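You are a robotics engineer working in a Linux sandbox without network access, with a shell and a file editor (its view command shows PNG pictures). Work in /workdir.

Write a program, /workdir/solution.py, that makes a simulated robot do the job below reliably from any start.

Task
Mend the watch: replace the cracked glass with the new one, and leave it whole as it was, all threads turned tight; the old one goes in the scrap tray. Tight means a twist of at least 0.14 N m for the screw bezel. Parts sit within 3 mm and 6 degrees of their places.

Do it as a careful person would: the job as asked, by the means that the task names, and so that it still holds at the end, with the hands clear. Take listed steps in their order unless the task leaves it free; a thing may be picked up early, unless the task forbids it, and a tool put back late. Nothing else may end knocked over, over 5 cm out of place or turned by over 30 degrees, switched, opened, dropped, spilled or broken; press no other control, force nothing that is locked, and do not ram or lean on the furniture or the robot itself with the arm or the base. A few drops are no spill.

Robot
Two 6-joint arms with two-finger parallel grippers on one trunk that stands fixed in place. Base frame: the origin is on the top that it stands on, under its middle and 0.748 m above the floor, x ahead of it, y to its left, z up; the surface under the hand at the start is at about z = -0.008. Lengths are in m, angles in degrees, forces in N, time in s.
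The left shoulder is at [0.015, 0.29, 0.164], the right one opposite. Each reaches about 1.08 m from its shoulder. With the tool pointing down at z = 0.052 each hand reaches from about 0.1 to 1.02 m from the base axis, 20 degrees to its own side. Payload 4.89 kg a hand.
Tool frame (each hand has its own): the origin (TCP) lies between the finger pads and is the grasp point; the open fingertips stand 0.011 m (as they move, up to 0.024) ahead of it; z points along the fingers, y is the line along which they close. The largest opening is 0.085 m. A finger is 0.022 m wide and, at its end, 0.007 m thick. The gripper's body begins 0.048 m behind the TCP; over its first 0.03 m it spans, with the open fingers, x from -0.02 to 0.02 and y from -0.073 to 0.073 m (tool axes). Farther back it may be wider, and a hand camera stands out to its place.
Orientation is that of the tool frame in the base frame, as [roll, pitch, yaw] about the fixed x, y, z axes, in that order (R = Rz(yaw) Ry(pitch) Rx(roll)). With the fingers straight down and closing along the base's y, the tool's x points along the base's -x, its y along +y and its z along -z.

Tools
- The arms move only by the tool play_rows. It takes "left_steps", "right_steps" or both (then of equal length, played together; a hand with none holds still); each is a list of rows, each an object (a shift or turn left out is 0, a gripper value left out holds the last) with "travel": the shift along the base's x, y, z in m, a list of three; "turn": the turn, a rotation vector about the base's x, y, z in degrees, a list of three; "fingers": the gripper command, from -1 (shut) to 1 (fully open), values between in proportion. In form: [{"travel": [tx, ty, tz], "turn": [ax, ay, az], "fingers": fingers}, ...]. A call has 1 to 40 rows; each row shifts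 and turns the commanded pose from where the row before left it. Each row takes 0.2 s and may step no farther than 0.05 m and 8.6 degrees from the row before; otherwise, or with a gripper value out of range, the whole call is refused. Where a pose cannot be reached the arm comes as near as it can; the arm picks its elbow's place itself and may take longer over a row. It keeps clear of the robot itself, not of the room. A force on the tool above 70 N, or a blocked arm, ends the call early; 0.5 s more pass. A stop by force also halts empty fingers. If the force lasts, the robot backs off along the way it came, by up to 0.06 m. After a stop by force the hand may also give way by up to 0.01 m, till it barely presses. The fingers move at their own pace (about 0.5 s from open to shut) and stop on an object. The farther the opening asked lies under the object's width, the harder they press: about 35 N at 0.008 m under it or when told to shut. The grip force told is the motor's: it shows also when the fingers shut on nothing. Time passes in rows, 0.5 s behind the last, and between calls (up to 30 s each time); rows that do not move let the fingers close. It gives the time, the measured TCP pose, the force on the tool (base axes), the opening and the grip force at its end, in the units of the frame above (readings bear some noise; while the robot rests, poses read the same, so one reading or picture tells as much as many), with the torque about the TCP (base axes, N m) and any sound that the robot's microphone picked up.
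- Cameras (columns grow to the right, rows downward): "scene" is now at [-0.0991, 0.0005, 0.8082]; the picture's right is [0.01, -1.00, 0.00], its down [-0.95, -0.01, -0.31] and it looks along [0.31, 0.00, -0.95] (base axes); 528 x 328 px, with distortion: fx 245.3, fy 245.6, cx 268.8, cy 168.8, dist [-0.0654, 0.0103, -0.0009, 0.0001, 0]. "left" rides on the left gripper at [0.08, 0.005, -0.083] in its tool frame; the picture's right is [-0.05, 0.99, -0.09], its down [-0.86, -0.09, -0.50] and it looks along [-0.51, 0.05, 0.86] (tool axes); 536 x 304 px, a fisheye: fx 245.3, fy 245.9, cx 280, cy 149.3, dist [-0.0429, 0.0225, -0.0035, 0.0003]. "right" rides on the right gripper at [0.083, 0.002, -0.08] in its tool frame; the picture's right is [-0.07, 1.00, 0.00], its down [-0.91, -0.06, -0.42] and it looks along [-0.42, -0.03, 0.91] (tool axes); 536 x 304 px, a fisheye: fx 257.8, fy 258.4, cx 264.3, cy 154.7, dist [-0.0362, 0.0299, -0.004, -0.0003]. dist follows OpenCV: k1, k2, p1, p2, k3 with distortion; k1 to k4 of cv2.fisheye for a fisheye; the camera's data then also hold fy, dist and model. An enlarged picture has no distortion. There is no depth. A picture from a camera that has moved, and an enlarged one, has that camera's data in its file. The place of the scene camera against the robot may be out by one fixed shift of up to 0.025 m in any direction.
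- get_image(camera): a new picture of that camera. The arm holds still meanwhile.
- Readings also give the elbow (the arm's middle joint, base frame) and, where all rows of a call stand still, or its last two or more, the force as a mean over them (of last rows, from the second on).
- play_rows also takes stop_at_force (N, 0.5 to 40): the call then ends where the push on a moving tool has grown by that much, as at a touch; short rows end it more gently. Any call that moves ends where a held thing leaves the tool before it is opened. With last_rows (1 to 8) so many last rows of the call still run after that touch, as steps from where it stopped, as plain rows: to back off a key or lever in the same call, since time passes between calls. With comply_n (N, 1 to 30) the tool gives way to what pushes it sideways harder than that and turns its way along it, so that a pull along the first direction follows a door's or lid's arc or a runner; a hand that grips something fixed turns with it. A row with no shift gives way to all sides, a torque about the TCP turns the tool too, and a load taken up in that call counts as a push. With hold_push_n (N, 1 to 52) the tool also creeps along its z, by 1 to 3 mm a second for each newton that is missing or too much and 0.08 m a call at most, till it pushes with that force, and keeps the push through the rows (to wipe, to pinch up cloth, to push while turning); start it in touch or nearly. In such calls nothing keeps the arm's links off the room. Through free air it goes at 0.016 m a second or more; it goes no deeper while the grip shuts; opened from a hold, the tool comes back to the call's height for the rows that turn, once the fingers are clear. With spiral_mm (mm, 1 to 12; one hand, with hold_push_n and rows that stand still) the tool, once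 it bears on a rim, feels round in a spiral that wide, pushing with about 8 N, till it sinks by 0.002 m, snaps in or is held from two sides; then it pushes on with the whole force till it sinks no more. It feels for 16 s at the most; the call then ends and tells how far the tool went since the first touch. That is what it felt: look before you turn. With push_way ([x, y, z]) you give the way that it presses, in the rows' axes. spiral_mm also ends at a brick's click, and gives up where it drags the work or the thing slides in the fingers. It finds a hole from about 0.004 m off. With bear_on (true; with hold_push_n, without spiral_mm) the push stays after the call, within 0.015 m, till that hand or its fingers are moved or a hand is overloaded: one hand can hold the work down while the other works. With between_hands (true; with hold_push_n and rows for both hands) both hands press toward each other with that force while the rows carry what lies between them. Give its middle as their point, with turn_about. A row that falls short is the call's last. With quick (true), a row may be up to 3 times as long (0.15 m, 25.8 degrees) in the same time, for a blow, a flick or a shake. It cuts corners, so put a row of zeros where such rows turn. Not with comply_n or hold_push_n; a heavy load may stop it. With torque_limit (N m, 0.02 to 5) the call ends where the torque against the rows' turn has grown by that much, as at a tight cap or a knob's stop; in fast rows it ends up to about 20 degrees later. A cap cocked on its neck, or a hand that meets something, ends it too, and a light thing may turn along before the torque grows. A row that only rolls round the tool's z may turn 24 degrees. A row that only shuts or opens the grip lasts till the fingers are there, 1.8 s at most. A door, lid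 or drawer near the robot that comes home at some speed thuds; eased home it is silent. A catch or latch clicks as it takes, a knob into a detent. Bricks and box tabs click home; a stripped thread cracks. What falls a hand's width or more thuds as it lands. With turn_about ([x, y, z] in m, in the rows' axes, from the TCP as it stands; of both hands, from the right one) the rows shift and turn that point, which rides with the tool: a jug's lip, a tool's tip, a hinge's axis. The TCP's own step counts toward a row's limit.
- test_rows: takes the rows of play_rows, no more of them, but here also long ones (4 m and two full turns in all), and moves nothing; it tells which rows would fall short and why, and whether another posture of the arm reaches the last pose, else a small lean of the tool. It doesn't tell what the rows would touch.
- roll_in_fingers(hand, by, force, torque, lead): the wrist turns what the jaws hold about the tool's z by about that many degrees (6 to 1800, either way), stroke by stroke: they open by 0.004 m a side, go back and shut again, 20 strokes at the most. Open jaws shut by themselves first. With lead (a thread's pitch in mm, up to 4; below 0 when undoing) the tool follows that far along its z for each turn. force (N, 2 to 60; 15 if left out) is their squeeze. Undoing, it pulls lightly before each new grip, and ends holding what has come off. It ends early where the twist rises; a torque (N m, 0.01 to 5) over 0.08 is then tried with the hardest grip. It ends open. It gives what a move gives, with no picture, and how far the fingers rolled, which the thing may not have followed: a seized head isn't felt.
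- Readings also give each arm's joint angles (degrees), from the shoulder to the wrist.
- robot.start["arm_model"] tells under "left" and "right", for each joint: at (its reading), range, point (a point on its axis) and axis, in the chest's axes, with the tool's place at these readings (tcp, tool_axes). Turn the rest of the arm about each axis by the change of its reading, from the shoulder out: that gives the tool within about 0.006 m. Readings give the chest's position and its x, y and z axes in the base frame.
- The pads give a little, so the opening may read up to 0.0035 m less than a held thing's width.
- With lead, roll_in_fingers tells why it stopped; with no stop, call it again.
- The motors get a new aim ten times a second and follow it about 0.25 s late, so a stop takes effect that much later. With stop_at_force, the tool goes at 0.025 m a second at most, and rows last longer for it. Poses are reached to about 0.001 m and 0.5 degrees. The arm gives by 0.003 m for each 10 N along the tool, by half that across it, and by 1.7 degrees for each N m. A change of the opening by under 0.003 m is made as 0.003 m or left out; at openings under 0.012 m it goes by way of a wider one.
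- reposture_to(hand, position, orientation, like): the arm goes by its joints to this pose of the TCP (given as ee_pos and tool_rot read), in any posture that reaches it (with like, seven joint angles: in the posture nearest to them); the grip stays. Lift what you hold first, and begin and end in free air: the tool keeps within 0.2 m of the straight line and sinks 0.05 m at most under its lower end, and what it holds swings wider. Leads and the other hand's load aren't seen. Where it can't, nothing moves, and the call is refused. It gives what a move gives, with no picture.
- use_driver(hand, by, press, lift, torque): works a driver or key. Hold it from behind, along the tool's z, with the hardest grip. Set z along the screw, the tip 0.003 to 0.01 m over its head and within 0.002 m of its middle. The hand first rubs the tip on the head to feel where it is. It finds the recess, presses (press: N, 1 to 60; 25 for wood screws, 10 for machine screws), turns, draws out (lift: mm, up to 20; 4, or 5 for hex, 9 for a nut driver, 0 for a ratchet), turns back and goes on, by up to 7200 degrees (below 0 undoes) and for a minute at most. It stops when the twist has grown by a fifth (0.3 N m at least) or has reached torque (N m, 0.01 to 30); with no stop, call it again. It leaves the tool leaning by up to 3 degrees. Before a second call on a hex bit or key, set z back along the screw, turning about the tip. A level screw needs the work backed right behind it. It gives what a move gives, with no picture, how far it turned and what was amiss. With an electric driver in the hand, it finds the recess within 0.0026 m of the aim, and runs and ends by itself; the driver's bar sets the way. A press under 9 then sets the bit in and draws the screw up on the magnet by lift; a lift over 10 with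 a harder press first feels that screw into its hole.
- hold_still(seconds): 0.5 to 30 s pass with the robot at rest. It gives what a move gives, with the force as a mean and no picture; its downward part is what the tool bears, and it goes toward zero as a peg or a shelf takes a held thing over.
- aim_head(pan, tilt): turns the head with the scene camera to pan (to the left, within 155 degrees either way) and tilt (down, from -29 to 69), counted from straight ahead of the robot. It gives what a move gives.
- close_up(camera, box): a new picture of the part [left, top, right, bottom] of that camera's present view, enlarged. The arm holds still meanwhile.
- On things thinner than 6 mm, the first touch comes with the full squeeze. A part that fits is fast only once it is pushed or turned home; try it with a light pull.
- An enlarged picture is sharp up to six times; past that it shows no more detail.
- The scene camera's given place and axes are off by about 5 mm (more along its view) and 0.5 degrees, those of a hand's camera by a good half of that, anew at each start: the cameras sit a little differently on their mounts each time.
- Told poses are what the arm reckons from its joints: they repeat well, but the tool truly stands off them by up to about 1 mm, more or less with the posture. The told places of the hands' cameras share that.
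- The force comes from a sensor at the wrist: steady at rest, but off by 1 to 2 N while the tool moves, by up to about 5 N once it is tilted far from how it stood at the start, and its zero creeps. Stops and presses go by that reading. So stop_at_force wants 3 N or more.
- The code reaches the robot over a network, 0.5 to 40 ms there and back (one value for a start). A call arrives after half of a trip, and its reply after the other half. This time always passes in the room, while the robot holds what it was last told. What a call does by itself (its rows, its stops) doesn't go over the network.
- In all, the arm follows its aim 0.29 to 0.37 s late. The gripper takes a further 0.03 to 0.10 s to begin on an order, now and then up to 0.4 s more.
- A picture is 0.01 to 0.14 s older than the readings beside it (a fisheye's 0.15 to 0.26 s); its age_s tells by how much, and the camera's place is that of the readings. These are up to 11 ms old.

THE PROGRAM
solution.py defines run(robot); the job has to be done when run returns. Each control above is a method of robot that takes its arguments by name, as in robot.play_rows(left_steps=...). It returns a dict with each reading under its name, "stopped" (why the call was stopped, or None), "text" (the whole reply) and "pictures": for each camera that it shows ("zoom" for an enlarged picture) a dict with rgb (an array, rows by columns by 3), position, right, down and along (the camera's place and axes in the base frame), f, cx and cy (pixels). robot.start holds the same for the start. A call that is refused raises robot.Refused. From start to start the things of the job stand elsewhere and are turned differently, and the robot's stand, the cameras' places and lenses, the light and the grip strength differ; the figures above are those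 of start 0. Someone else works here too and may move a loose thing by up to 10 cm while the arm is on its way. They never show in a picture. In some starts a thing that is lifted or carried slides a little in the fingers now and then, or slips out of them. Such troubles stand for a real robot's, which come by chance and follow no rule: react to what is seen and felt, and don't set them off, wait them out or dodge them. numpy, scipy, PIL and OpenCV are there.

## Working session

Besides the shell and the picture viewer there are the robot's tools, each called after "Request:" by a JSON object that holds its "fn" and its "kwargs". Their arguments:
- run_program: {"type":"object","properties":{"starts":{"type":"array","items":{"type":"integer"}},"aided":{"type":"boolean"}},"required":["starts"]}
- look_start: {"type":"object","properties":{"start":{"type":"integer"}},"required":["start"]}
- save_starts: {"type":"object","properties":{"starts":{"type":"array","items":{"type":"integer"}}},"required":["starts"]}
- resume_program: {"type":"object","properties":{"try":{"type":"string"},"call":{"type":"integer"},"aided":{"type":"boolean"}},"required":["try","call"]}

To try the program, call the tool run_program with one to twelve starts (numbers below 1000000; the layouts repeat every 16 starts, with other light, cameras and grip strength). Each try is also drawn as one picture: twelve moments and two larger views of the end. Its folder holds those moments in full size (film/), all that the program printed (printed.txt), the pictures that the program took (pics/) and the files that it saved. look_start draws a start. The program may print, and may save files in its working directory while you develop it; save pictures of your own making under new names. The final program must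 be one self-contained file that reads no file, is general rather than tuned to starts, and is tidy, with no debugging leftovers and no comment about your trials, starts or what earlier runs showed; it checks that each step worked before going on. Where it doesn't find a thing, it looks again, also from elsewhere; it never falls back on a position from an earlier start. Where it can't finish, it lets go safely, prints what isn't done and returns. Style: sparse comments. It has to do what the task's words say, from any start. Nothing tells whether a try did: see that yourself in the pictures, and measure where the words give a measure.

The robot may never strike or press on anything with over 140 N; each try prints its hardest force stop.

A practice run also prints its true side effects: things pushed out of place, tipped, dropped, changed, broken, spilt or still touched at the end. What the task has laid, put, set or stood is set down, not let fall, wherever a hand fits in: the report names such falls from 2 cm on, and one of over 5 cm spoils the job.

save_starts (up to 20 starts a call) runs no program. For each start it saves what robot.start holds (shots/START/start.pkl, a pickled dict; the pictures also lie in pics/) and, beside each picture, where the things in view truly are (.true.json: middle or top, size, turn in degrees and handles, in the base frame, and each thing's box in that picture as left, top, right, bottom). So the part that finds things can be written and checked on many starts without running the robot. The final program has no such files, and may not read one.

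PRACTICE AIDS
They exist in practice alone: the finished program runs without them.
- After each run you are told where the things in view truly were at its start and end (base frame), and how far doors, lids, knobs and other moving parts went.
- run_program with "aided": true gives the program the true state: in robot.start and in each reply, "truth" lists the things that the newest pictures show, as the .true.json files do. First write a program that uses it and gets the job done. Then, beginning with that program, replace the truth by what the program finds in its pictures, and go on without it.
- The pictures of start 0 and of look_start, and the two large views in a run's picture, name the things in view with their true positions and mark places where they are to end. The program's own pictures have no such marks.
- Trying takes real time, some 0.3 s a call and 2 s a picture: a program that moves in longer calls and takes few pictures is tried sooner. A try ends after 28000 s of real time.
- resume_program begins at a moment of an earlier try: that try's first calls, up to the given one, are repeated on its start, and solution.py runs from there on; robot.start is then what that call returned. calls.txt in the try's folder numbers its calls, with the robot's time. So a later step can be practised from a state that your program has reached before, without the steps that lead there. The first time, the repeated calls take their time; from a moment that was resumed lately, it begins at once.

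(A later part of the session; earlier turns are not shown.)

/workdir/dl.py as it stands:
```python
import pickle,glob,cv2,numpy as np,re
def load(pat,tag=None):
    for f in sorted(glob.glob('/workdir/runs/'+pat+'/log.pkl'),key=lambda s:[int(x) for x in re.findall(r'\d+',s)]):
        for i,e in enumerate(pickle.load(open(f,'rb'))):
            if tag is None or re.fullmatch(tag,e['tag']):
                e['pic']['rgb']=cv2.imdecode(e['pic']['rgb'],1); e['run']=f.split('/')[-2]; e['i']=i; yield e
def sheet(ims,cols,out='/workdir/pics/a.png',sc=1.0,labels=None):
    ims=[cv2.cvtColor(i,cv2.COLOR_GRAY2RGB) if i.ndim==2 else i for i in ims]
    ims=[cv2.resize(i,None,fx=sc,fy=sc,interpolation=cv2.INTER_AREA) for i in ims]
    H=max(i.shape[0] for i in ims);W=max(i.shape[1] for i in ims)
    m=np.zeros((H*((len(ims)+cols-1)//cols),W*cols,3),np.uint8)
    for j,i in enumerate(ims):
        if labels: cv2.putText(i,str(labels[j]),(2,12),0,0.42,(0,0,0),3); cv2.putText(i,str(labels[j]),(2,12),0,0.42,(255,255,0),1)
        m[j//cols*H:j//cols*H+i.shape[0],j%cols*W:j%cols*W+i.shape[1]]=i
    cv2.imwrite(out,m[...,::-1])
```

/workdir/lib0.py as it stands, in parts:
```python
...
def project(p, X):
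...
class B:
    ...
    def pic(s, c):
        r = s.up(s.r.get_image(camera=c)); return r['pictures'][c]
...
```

View /workdir/start0/pics/000_scene.png

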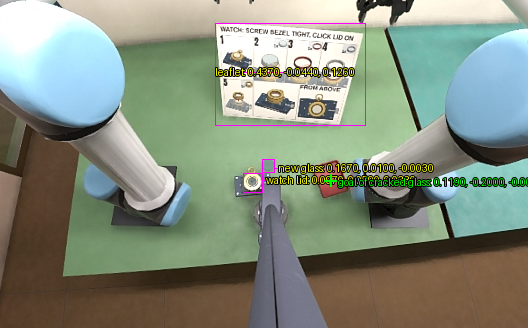

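```bash
cd /workdir && python -c "
from dl import *
E=list(load('021_*','survey'))
sheet([e['pic']['rgb'] for e in E],3,'pics/a.png',1.0,[e['run'] for e in E])
E=list(load('021_*','scenez'))
sheet([e['pic']['rgb'] for e in E],3,'pics/b.png',1.0,[e['run'] for e in E])
e=E[0]
for k,v in e['truth'].items(): print(k,v)
print({k:(v if k!='rgb' else v.shape) for k,v in e['pic'].items()})
"
```

```text
new glass {'name': 'new glass', 'centre': [0.167, 0.01, -0.003], 'size': [0.044, 0.044, 0.011], 'yaw': -59.0, 'tilt': 0, 'foot_top_z': [-0.008, 0.003]}
watch lid {'name': 'watch lid', 'centre': [0.097, 0.059, 0.033], 'size': [0.056, 0.056, 0.014], 'yaw': -84.0, 'tilt': 0, 'foot_top_z': [0.027, 0.04]}
scrap tray {'name': 'scrap tray', 'top': [0.119, -0.2, -0.005], 'size': [0.104, 0.085], 'yaw': -163.0}
leaflet {'name': 'leaflet', 'centre': [0.437, -0.044, 0.126], 'size': [0.426, 0.195, 0.269], 'yaw': -95.0, 'tilt': 0, 'foot_top_z': [-0.008, 0.261]}
white frame {'name': 'white frame', 'centre': [0.3, -0.97, 0.012], 'size': [0.136, 0.057, 0.011], 'yaw': -84.0, 'tilt': 0, 'foot_top_z': [0.007, 0.018]}
lens rest {'name': 'lens rest', 'centre': [0.408, -0.959, 0.002], 'size': [0.131, 0.044, 0.02], 'yaw': -84.0, 'tilt': 0, 'foot_top_z': [-0.008, 0.012]}
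frame rest {'name': 'frame rest', 'centre': [0.298, -0.971, -0.001], 'size': [0.131, 0.073, 0.015], 'yaw': -84.0, 'tilt': 0, 'foot_top_z': [-0.008, 0.007]}
cracked glass {'name': 'cracked glass', 'centre': [0.097, 0.059, 0.032], 'size': [0.044, 0.044, 0.011], 'yaw': -84.0, 'tilt': 0, 'foot_top_z': [0.026, 0.038]}
{'position': array([-9.390e-02, -1.000e-04,  8.115e-01]), 'right': array([-0.0011, -1.    ,  0.    ]), 'down': array([-0.9326,  0.001 , -0.3609]), 'along': array([ 3.609e-01, -4.000e-04, -9.326e-01]), 'f': 629.5, 'cx': 266.9, 'cy': 116.3, 'age_s': 0.018, 'rgb': (328, 528, 3)}
```

View /workdir/pics/a.png

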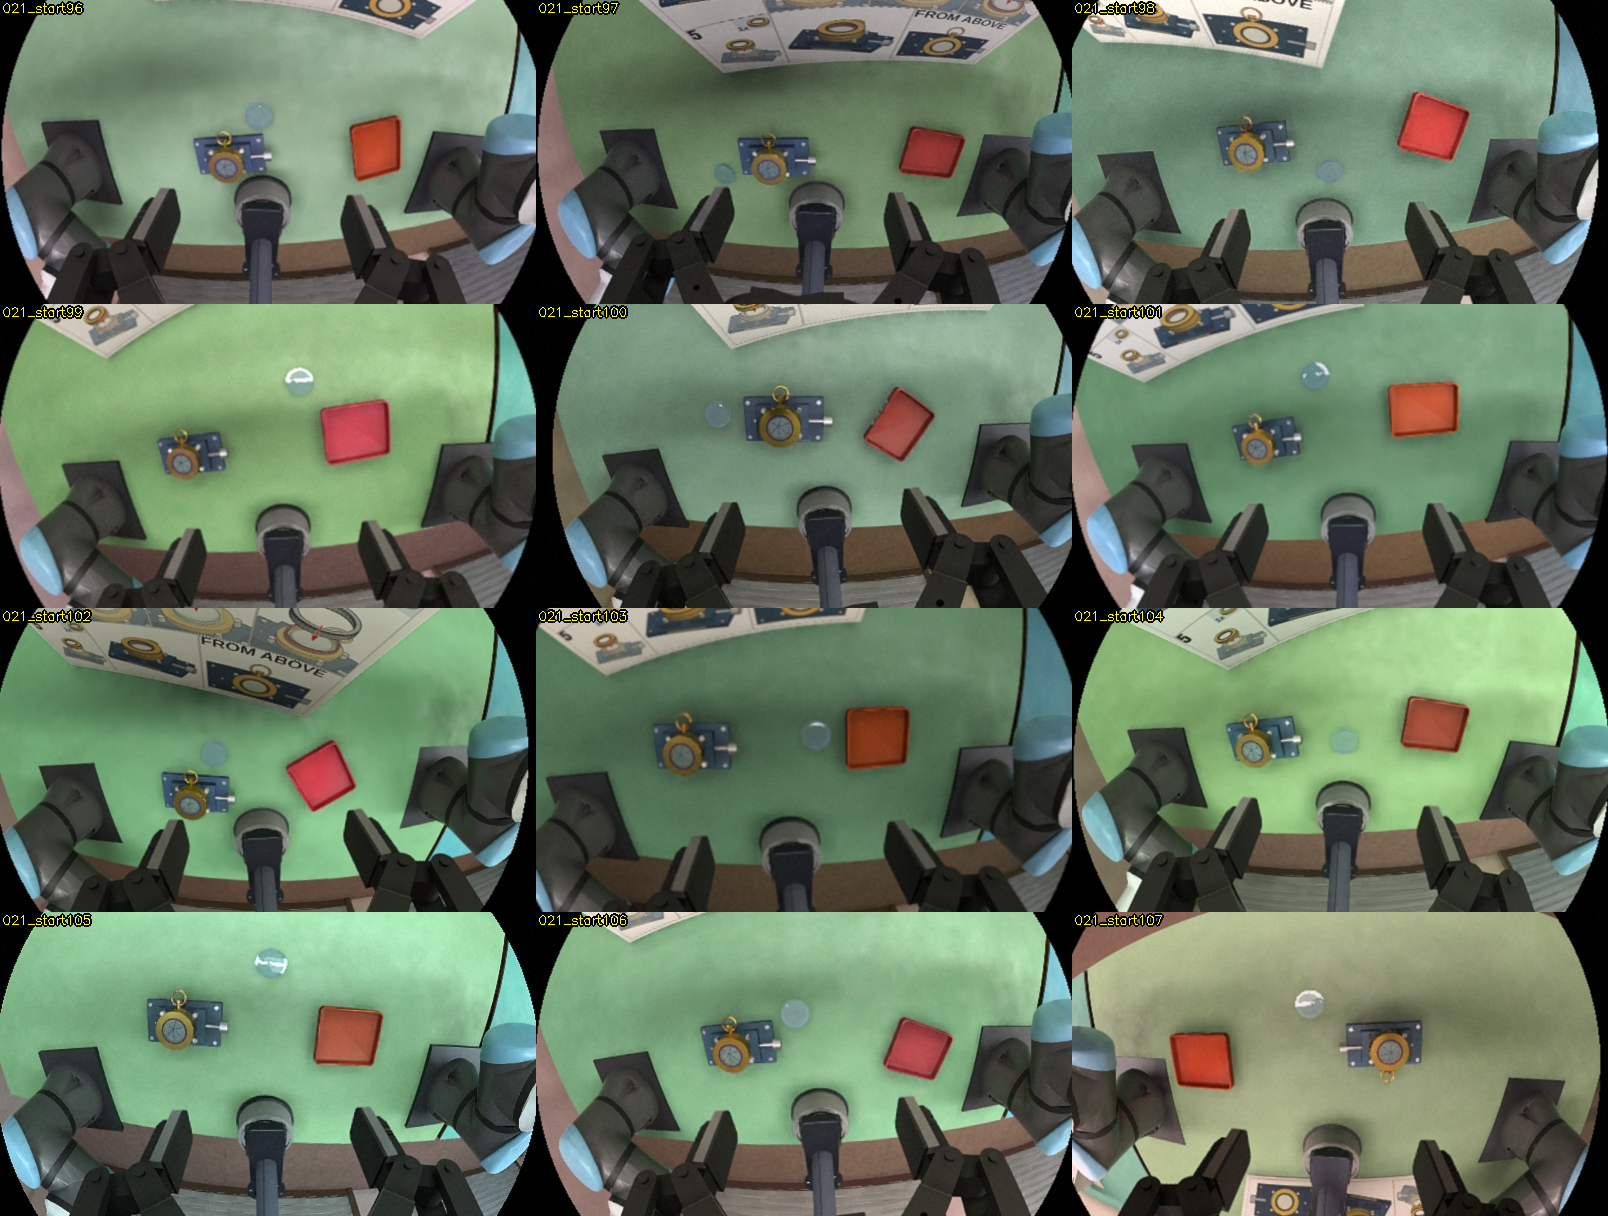

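View /workdir/pics/b.png

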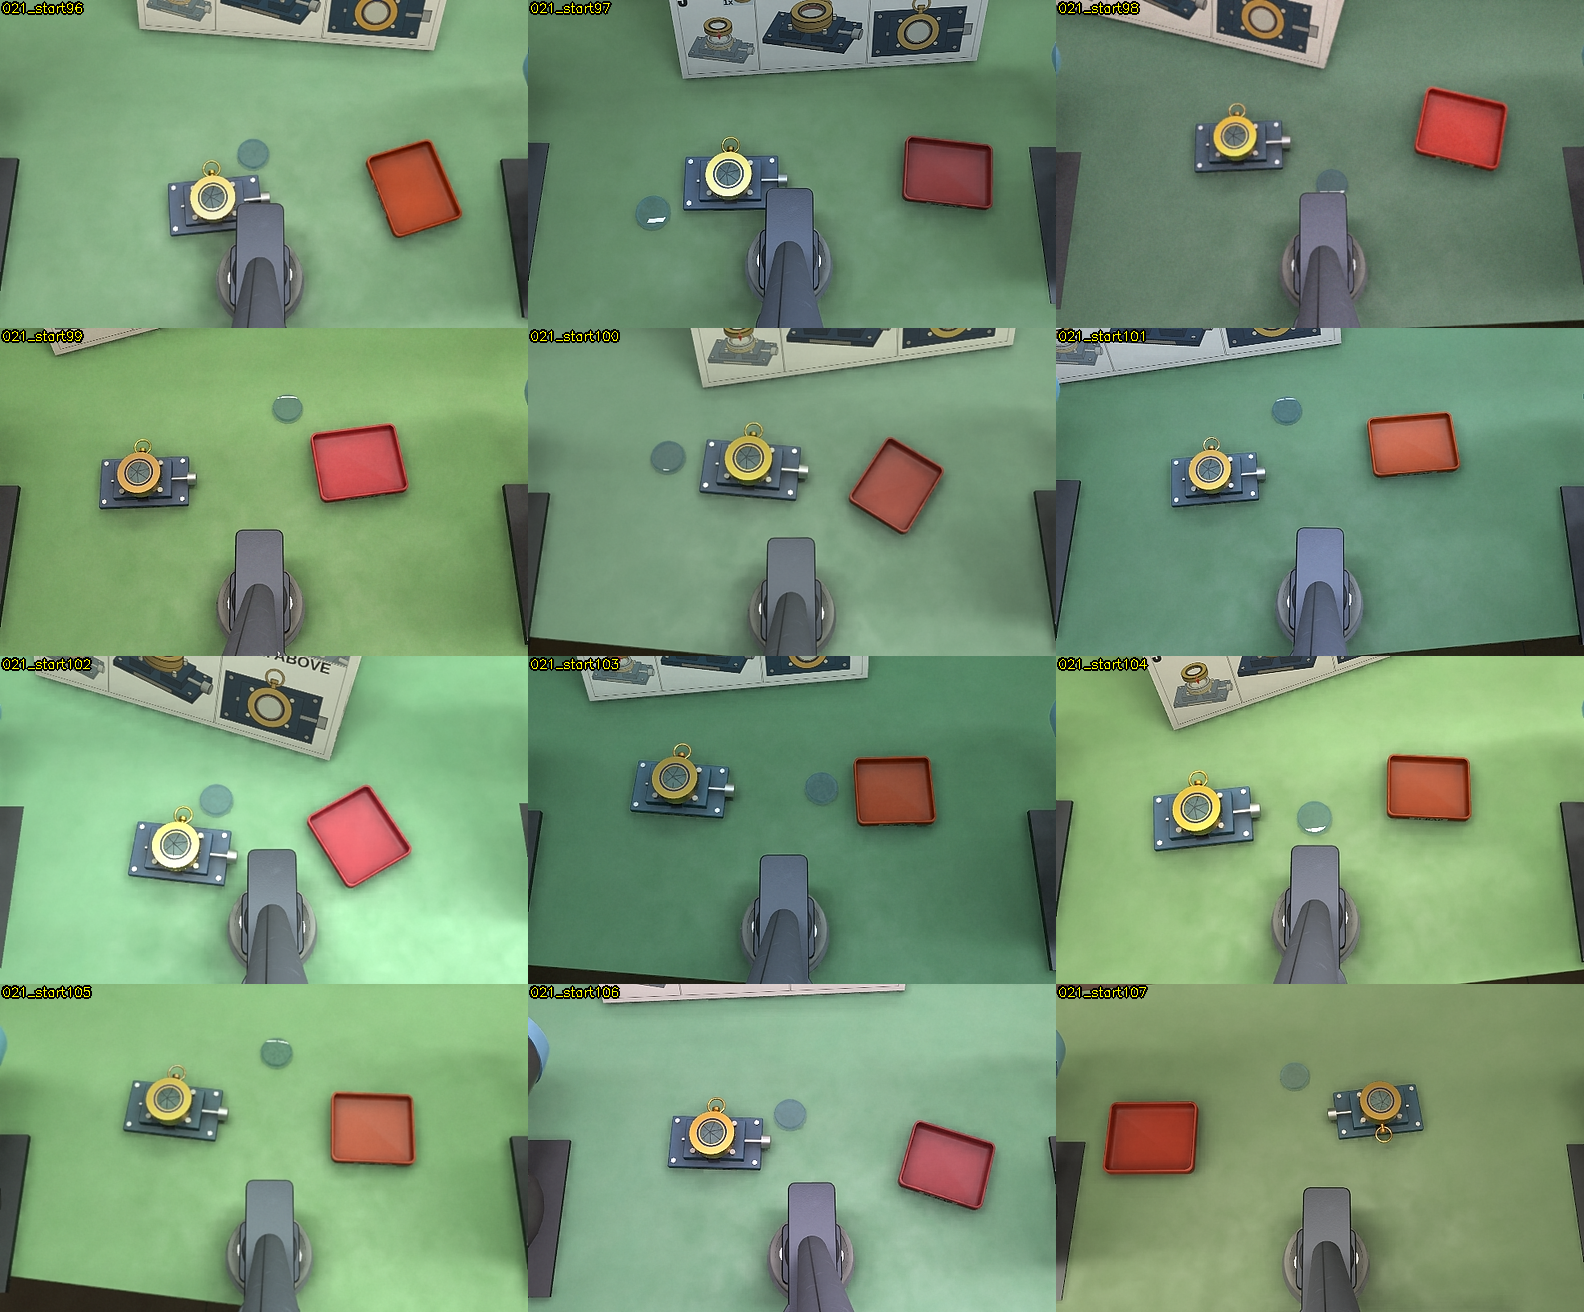

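```bash
cd /workdir && cat > v0.py <<'EOF'
import numpy as np, cv2
from scipy import ndimage as ndi
from lib0 import project

def sample(pic, X, img=None):
    uv = project(pic, X).astype(np.float32)
    img = pic['rgb'].astype(np.float32) if img is None else img
    return cv2.remap(img, uv[...,0], uv[...,1], cv2.INTER_LINEAR, borderValue=0)

def grid(x0,x1,y0,y1,res,z):
    xs=np.arange(x1,x0,-res); ys=np.arange(y1,y0,-res)
    X,Y=np.meshgrid(xs,ys,indexing='ij')
    return np.stack([X,Y,np.full_like(X,z)],-1)
def tones(rgb):
    L=np.log(rgb+8.0)
    return np.stack([L[...,0]-L[...,1],L[...,2]-L[...,1],L.mean(-1)],-1)
EOF
cat > t1.py <<'EOF'
from dl import *
from v0 import *
import sys
ims=[];lab=[]
for e in load('021_*',sys.argv[1]):
    G=grid(-0.06,0.44,-0.36,0.36,0.002,-0.005)
    im=sample(e['pic'],G)
    t=tones(cv2.GaussianBlur(im,(0,0),0.8))
    zone=(G[...,0]>0.05)&(G[...,0]<0.3)&(abs(G[...,1])<0.3)
    m=np.median(t[zone],0)
    d=t-m
    print(e['run'],m.round(2),(np.median(abs(d[zone]),0)*1.5).round(3))
    v=np.clip(128+d*np.array([500,500,150]),0,255).astype(np.uint8)[...,[0,2,1]].copy()
    ims.append(v);lab.append(e['run'])
sheet(ims,4,'pics/a.png',1.1,lab)
EOF
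python t1.py survey
```

```text
021_start96 [-0.15 -0.17  5.01] [0.019 0.023 0.152]
021_start97 [-0.18 -0.26  4.65] [0.021 0.032 0.178]
021_start98 [-0.22 -0.16  4.89] [0.023 0.014 0.128]
021_start99 [-0.24 -0.37  4.95] [0.03  0.033 0.14 ]
021_start100 [-0.2  -0.16  4.87] [0.021 0.014 0.116]
021_start101 [-0.28 -0.25  4.8 ] [0.033 0.027 0.119]
021_start102 [-0.34 -0.32  4.82] [0.034 0.033 0.185]
021_start103 [-0.29 -0.27  4.55] [0.027 0.014 0.105]
021_start104 [-0.25 -0.39  5.04] [0.025 0.041 0.173]
021_start105 [-0.31 -0.25  5.03] [0.02  0.021 0.099]
021_start106 [-0.27 -0.27  5.01] [0.027 0.019 0.121]
021_start107 [-0.04 -0.25  4.95] [0.016 0.024 0.142]
```

View /workdir/pics/a.png

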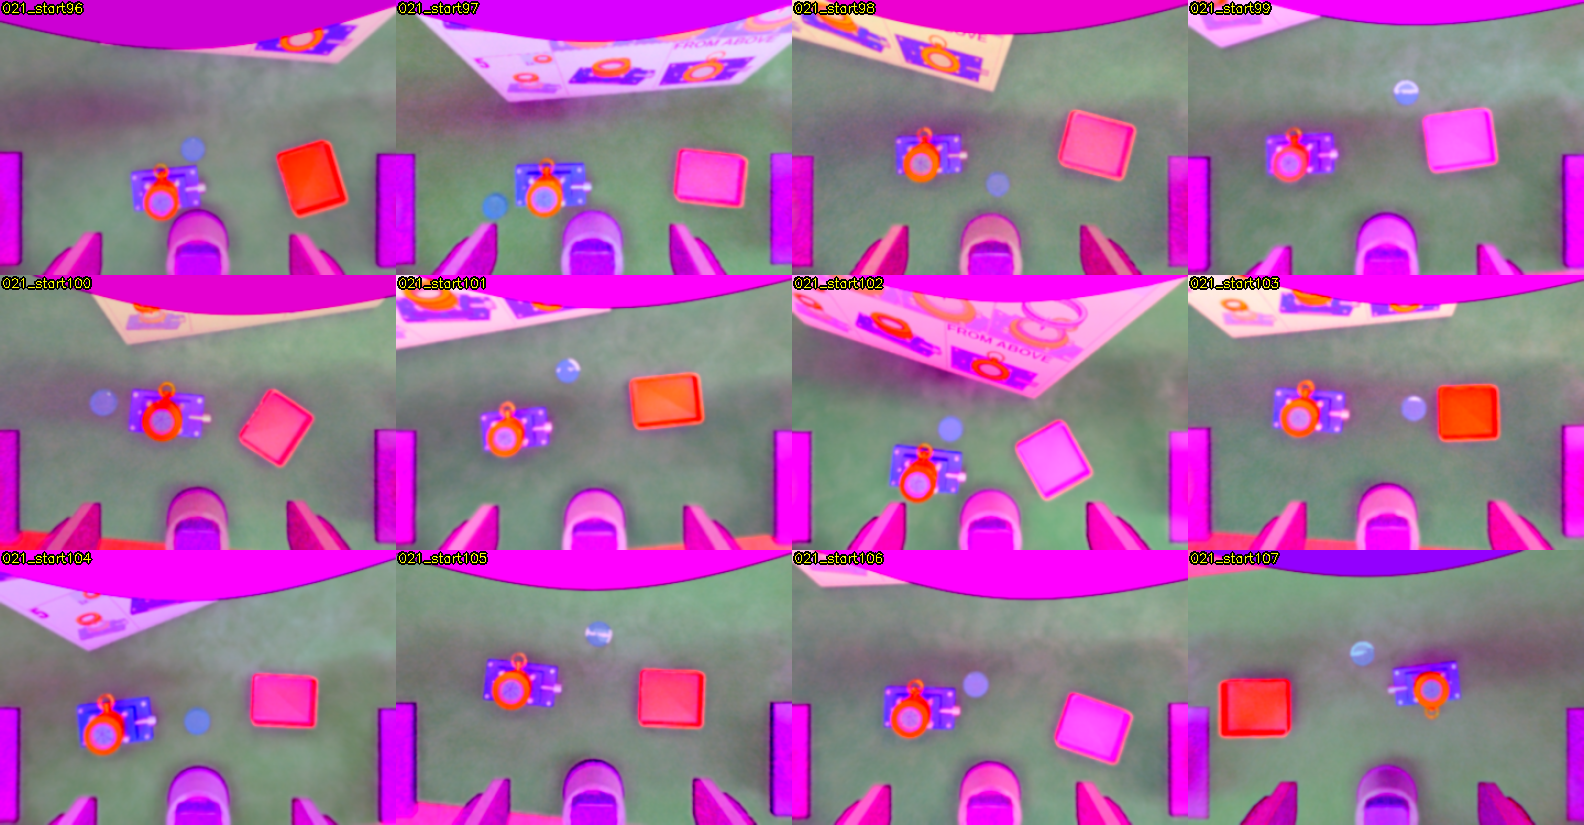

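```bash
cd /workdir && python -c "
from dl import *
E=list(load('021_*','lidz[13]'))
sheet([e['pic']['rgb'] for e in E],6,'pics/a.png',0.5,[e['run']+e['tag'] for e in E])
E=list(load('021_*','glassz'))
sheet([e['pic']['rgb'] for e in E],4,'pics/b.png',0.7,[e['run']+e['tag'] for e in E])
"
```

```text
(no output)
```

View /workdir/pics/a.png

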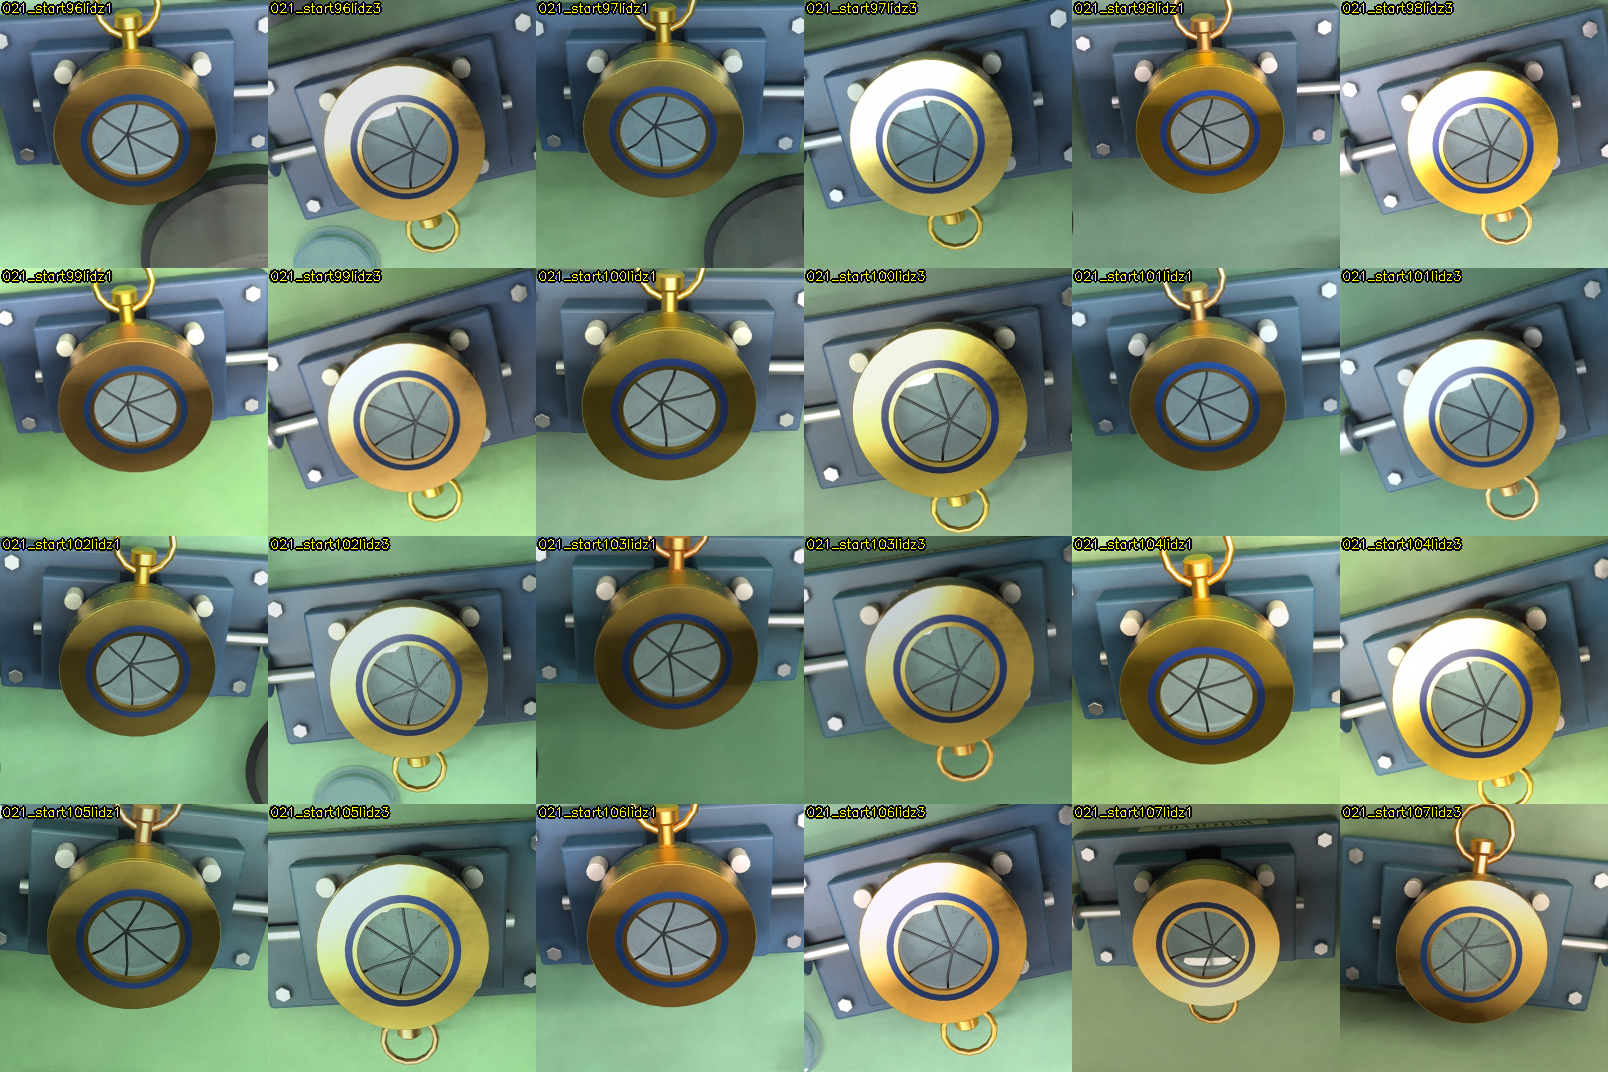

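View /workdir/pics/b.png

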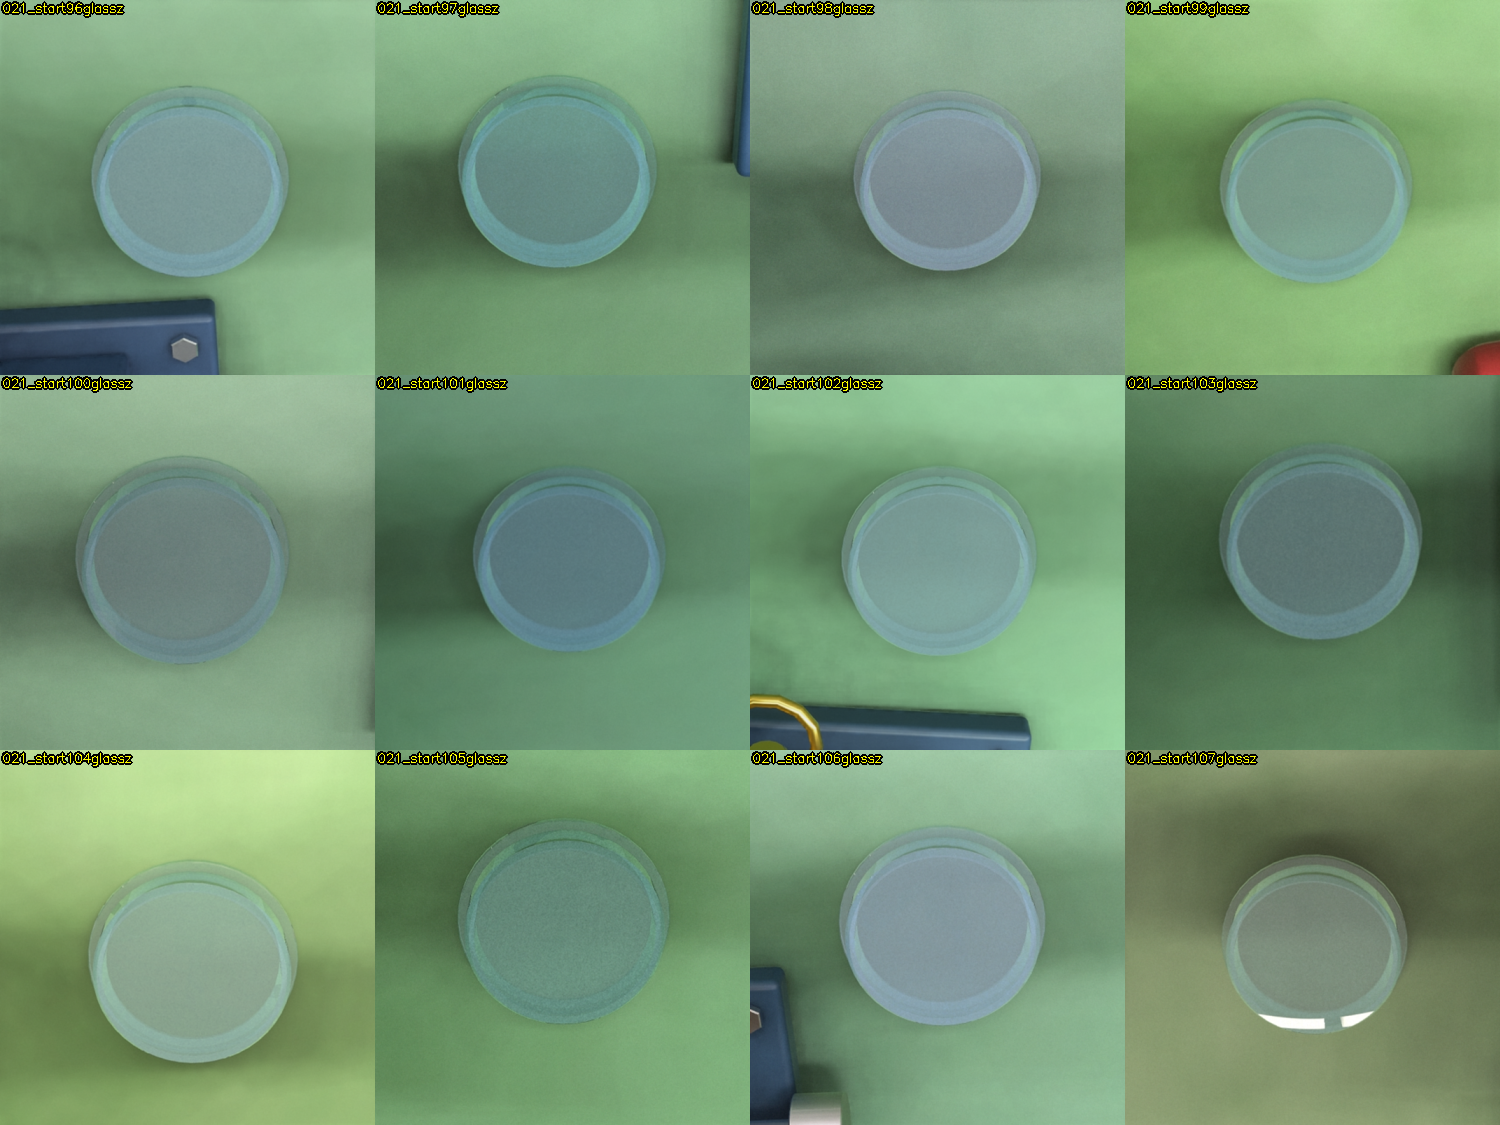

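```bash
cd /workdir && cat > t2.py <<'EOF'
from dl import *
from v0 import *
from scipy.optimize import least_squares
from scipy.spatial.transform import Rotation as Rot
import time
A=np.linspace(0,2*np.pi,72,endpoint=False); U=np.stack([np.cos(A),np.sin(A),0*A],-1)
def ringk(r,w=0.7):
    n=int(r+3); y,x=np.mgrid[-n:n+1,-n:n+1]
    k=np.exp(-((np.hypot(x,y)-r)/w)**2/2); return (k/k.sum()).astype(np.float32)
def enamel(pic,guess,reach=0.015):
    L=np.log(cv2.GaussianBlur(pic['rgb'].astype(np.float32),(0,0),1.2)+8); f=np.clip(L[...,2]-L[...,0],-0.4,0.5)
    res=0.0004;h=reach+0.025
    G=grid(guess[0]-h,guess[0]+h,guess[1]-h,guess[1]+h,res,guess[2]); im=sample(pic,G,f)
    best=(-9,)
    near=np.linalg.norm(G-guess,axis=-1)<reach
    for r in np.arange(0.014,0.021,0.0004):
        a,b,c=[cv2.filter2D(im,-1,ringk(r*k/res)) for k in (0.886,1,1.14)]
        s=np.where(near,b-np.maximum(a,c),-9); i=np.unravel_index(s.argmax(),s.shape)
        if s[i]>best[0]: best=(s[i],G[i],r)
    s,c,r=best
    t=np.linspace(0.88,1.12,49)
    for it in range(2):
        P=sample(pic,c+U[:,None]*(r*t)[None,:,None],f)
        g=np.gradient(P,axis=1)
        up=np.maximum(g,0)**2; dn=np.minimum(g,0)**2
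        rr=r*((up*t).sum(1)/(up.sum(1)+1e-9)+(dn*t).sum(1)/(dn.sum(1)+1e-9))/2
        o=least_squares(lambda v:(U[:,:2]@v[:2]+v[2]-rr)*1e3,[0,0,r],loss='cauchy',f_scale=0.1,x_scale=1e-3)
        c=c+[*o.x[:2],0]; r=o.x[2]
    return c,r,s,np.median(abs(o.fun))
if __name__=='__main__':
  runs={}
  for e in load('021_*','lidz.'): runs.setdefault(e['run'],[]).append(e)
  for run,E in runs.items():
    T=E[0]['truth']['watch lid']; W=np.array([*T['centre'][:2],T['foot_top_z'][1]])
    g=W+[0.004,-0.005,0.003]; obs=[]
    for e in E:
        t0=time.time(); c,r,s,m=enamel(e['pic'],g); dt=time.time()-t0
        obs.append((e['pic']['position'],c,r,Rot.from_euler('xyz',e['rot'],degrees=True),s,m))
    def res(v):
        out=[]
        for p,c,r,R,_,_ in obs:
            p2=p+R.apply(v[4:7]); d=Rot.from_rotvec(R.apply(v[7:10])).apply(c-p)
            k=(v[2]-p2[2])/d[2]
            out+=[*((p2+k*d-v[:3])[:2]/0.00015),(k*r-v[3])/0.0001]
        return np.r_[out,v[4:7]/0.002,v[7:10]/0.004]
    o=least_squares(res,np.r_[g,0.017,np.zeros(6)],x_scale=1e-3)
    print(run,'err',((o.x[:3]-W)*1e3).round(1),'r/D %.4f'%(o.x[3]/T['size'][0]),'t',(o.x[4:7]*1e3).round(1),'w',np.degrees(o.x[7:]).round(2),'res',abs(o.fun[:12]).max().round(1),'score',min(x[4] for x in obs).round(2),max(x[5] for x in obs).round(3),round(dt,2))
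EOF
python t2.py
```

```text
021_start96 err [-0.4 -0.1  0.7] r/D 0.3159 t [0.8 0.7 0. ] w [ 0.13 -0.34 -0.11] res 2.2 score 0.47 0.082 0.09
021_start97 err [-0.5 -0.2 -4.2] r/D 0.3170 t [ 0.7  2.1 -0.1] w [-0.16 -0.29  0.03] res 2.2 score 0.44 0.094 0.09
021_start98 err [ -1.    0.4 -10.8] r/D 0.3187 t [ 3.7 -1.2 -0.1] w [0.06 0.15 0.07] res 2.8 score 0.2 0.085 0.11
021_start99 err [-0.4  0.3 -2.4] r/D 0.3187 t [ 4.6 -0.5  0.1] w [0.13 0.04 0.03] res 3.2 score 0.23 0.08 0.1
021_start100 err [0.  0.1 1.9] r/D 0.3093 t [-0.4  0.7  0. ] w [-0.02  0.11 -0.01] res 0.7 score 0.33 0.02 0.09
021_start101 err [0.3 0.6 0.8] r/D 0.3165 t [ 1.1 -1.2  0.1] w [ 0.02 -0.09 -0.05] res 2.2 score 0.45 0.078 0.1
021_start102 err [1.1 0.3 1.2] r/D 0.2991 t [ 0.1 -1.5 -0.2] w [-0.32  0.25  0.21] res 7.1 score 0.31 0.184 0.1
021_start103 err [0.4 0.7 2.4] r/D 0.3057 t [-4.4 -2.2  0. ] w [-0.08  0.07  0.33] res 6.6 score 0.35 0.288 0.1
021_start104 err [0.2 0.1 4.6] r/D 0.3106 t [ 3.9 -0.2  0.1] w [0.06 0.18 0.02] res 0.3 score 0.46 0.037 0.09
021_start105 err [1.5 0.  4.2] r/D 0.3076 t [-2.8 -0.  -0.1] w [-0.26 -0.04  0.05] res 4.5 score 0.44 0.167 0.1
021_start106 err [-0.4  0.4 -0.1] r/D 0.3160 t [-1.9 -1.2 -0.1] w [-0.08 -0.03 -0.03] res 2.9 score 0.35 0.074 0.09
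021_start107 err [-0.4 -0.4 -1.1] r/D 0.3103 t [ 2.9 -0.3  0. ] w [ 0.17  0.07 -0.04] res 0.6 score 0.32 0.027 0.09
```

```bash
cd /workdir && cat > t3.py <<'EOF'
from t2 import *
ims=[];lab=[]
for e in load('021_*','lidz[03]'):
    T=e['truth']['watch lid']; W=np.array([*T['centre'][:2],T['foot_top_z'][1]])
    c,r,s,m=enamel(e['pic'],W)
    A=np.linspace(0,2*np.pi,180,endpoint=False); U=np.stack([np.cos(A),np.sin(A),0*A],-1)
    t=np.linspace(0.2,0.6,260)*T['size'][0]
    P=sample(e['pic'],c+U[:,None]*t[None,:,None]).astype(np.uint8)
    ims.append(P);lab.append(e['run'][4:]+' %.3f %.3f'%(T['size'][0],r/T['size'][0]))
sheet(ims,6,'pics/a.png',1,lab)
EOF
python t3.py
```

```text
(no output)
```

View /workdir/pics/a.png

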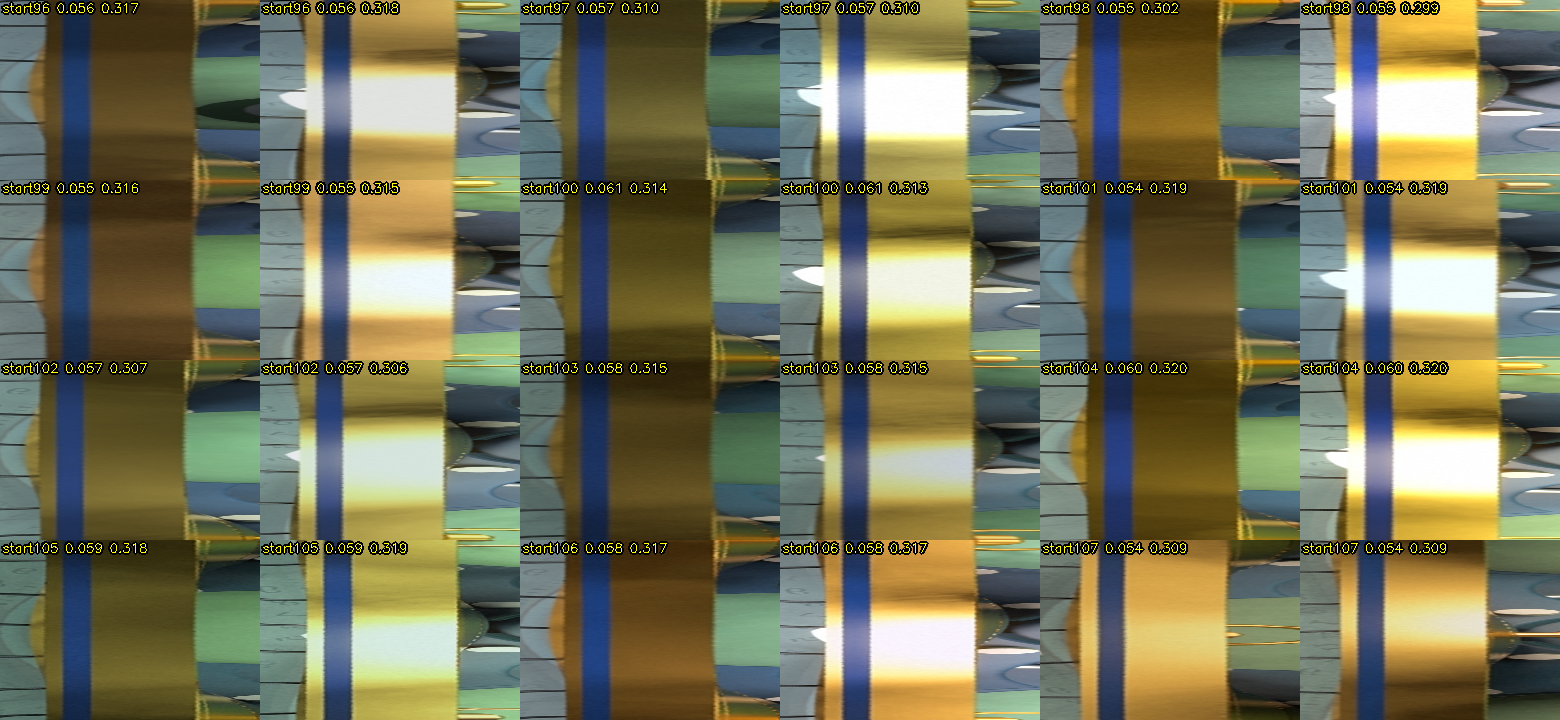

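```bash
cd /workdir && python - <<'EOF'
s=open('t2.py').read()
s=s.replace("up=np.maximum(g,0)**2; dn=np.minimum(g,0)**2","up=np.maximum(g,0)**3*(t<1); dn=np.maximum(-g,0)**3*(t>1)")
s=s.replace("v[4:7]/0.002","v[4:7]/0.004")
open('t2.py','w').write(s)
EOF
python t2.py
```

```text
021_start96 err [-0.5 -0.1 -0. ] r/D 0.3170 t [1.1 0.8 0.1] w [ 0.12 -0.36 -0.07] res 2.5 score 0.47 0.093 0.1
021_start97 err [-0.6 -0.2 -3.9] r/D 0.3176 t [ 0.9  2.2 -0.8] w [-0.17 -0.29  0.13] res 2.5 score 0.44 0.102 0.1
021_start98 err [ -1.1   0.5 -10.8] r/D 0.3194 t [ 4.  -1.3 -0.4] w [0.01 0.11 0.12] res 3.1 score 0.2 0.089 0.1
021_start99 err [-0.5  0.3 -3.1] r/D 0.3197 t [ 5.1 -0.6  0.3] w [ 0.11 -0.04  0.01] res 3.5 score 0.23 0.091 0.1
021_start100 err [0.  0.1 1.6] r/D 0.3094 t [-0.4  0.7  0.1] w [-0.03  0.12  0.03] res 0.9 score 0.33 0.057 0.1
021_start101 err [0.4 0.6 1.3] r/D 0.3158 t [ 0.8 -1.3  0.2] w [-0.   -0.08 -0.05] res 1.2 score 0.45 0.092 0.1
021_start102 err [ 0.7  0.2 -0.6] r/D 0.3057 t [ 1.4 -1.6 -0.8] w [-0.31  0.16  0.15] res 4.9 score 0.31 0.134 0.1
021_start103 err [0.1 0.7 0.7] r/D 0.3102 t [-3.7 -2.3  0.1] w [-0.08  0.07  0.28] res 4.9 score 0.35 0.117 0.1
021_start104 err [-0.1 -0.2  4. ] r/D 0.3130 t [ 5.7 -0.1 -1.3] w [ 0.2  -0.04 -0.26] res 4.4 score 0.46 0.17 0.1
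021_start105 err [1.3 0.  3.4] r/D 0.3106 t [-2.3 -0.  -0.3] w [-0.26 -0.03  0.07] res 3.5 score 0.44 0.093 0.1
021_start106 err [-0.4  0.5  0.4] r/D 0.3153 t [-2.2 -1.2 -0.3] w [-0.13  0.02  0.03] res 2.9 score 0.35 0.096 0.1
021_start107 err [-0.1 -0.5  0.7] r/D 0.3037 t [ 1.9 -0.1  0.2] w [ 0.25  0.12 -0.14] res 4.5 score 0.32 0.128 0.1
```

```bash
cd /workdir && python - <<'EOF'
s=open('t2.py').read()
s=s.replace("(r*t)[None,:,None],f)","(r*t)[None,:,None],-cv2.GaussianBlur(pic['rgb'][...,0].astype(np.float32),(0,0),1.2))")
s=s.replace("np.linspace(0.88,1.12,49)","np.linspace(0.89,1.11,49)")
open('t2.py','w').write(s)
EOF
python t2.py
```

```text
021_start96 err [-0.2 -0.   2.1] r/D 0.3139 t [-0.1  0.7  0. ] w [ 0.09 -0.27 -0.02] res 0.8 score 0.47 0.027 0.1
021_start97 err [-0.2 -0.2 -1.4] r/D 0.3138 t [-0.5  2.  -0.7] w [-0.16 -0.22  0.09] res 1.1 score 0.44 0.017 0.1
021_start98 err [-0.6  0.4 -7.9] r/D 0.3150 t [ 2.3 -1.2 -0.1] w [0.06 0.19 0.04] res 0.5 score 0.2 0.017 0.1
021_start99 err [-0.   0.3 -0.4] r/D 0.3156 t [ 3.3 -0.7  0.4] w [0.08 0.09 0.08] res 0.3 score 0.23 0.013 0.1
021_start100 err [0.1 0.1 2. ] r/D 0.3092 t [-0.5  0.7 -0. ] w [-0.    0.13 -0.02] res 0.7 score 0.33 0.016 0.1
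021_start101 err [0.6 0.6 2.7] r/D 0.3137 t [-0.1 -1.4  0.2] w [-0.01 -0.02 -0.05] res 0.3 score 0.45 0.018 0.1
021_start102 err [ 0.6 -0.  -2.3] r/D 0.3099 t [ 2.  -1.4  0.5] w [-0.14  0.08 -0.16] res 0.7 score 0.31 0.016 0.1
021_start103 err [-0.1  0.5 -0.1] r/D 0.3146 t [-3.1 -2.2  0.2] w [ 0.07 -0.02 -0.  ] res 0.3 score 0.35 0.023 0.1
021_start104 err [0.2 0.  4.3] r/D 0.3116 t [ 4.3 -0.2  0.1] w [0.05 0.12 0.01] res 0.2 score 0.46 0.032 0.1
021_start105 err [ 1.2 -0.1  2.1] r/D 0.3148 t [-1.7  0.1  0.1] w [-0.13 -0.1  -0.16] res 0.6 score 0.44 0.014 0.1
021_start106 err [0.  0.5 3.1] r/D 0.3113 t [-3.9 -1.4 -0.3] w [-0.13  0.12 -0.  ] res 0.5 score 0.35 0.019 0.1
021_start107 err [-0.5 -0.4 -1.4] r/D 0.3111 t [ 3.2 -0.3  0.1] w [ 0.17  0.02 -0.02] res 0.4 score 0.32 0.026 0.1
```

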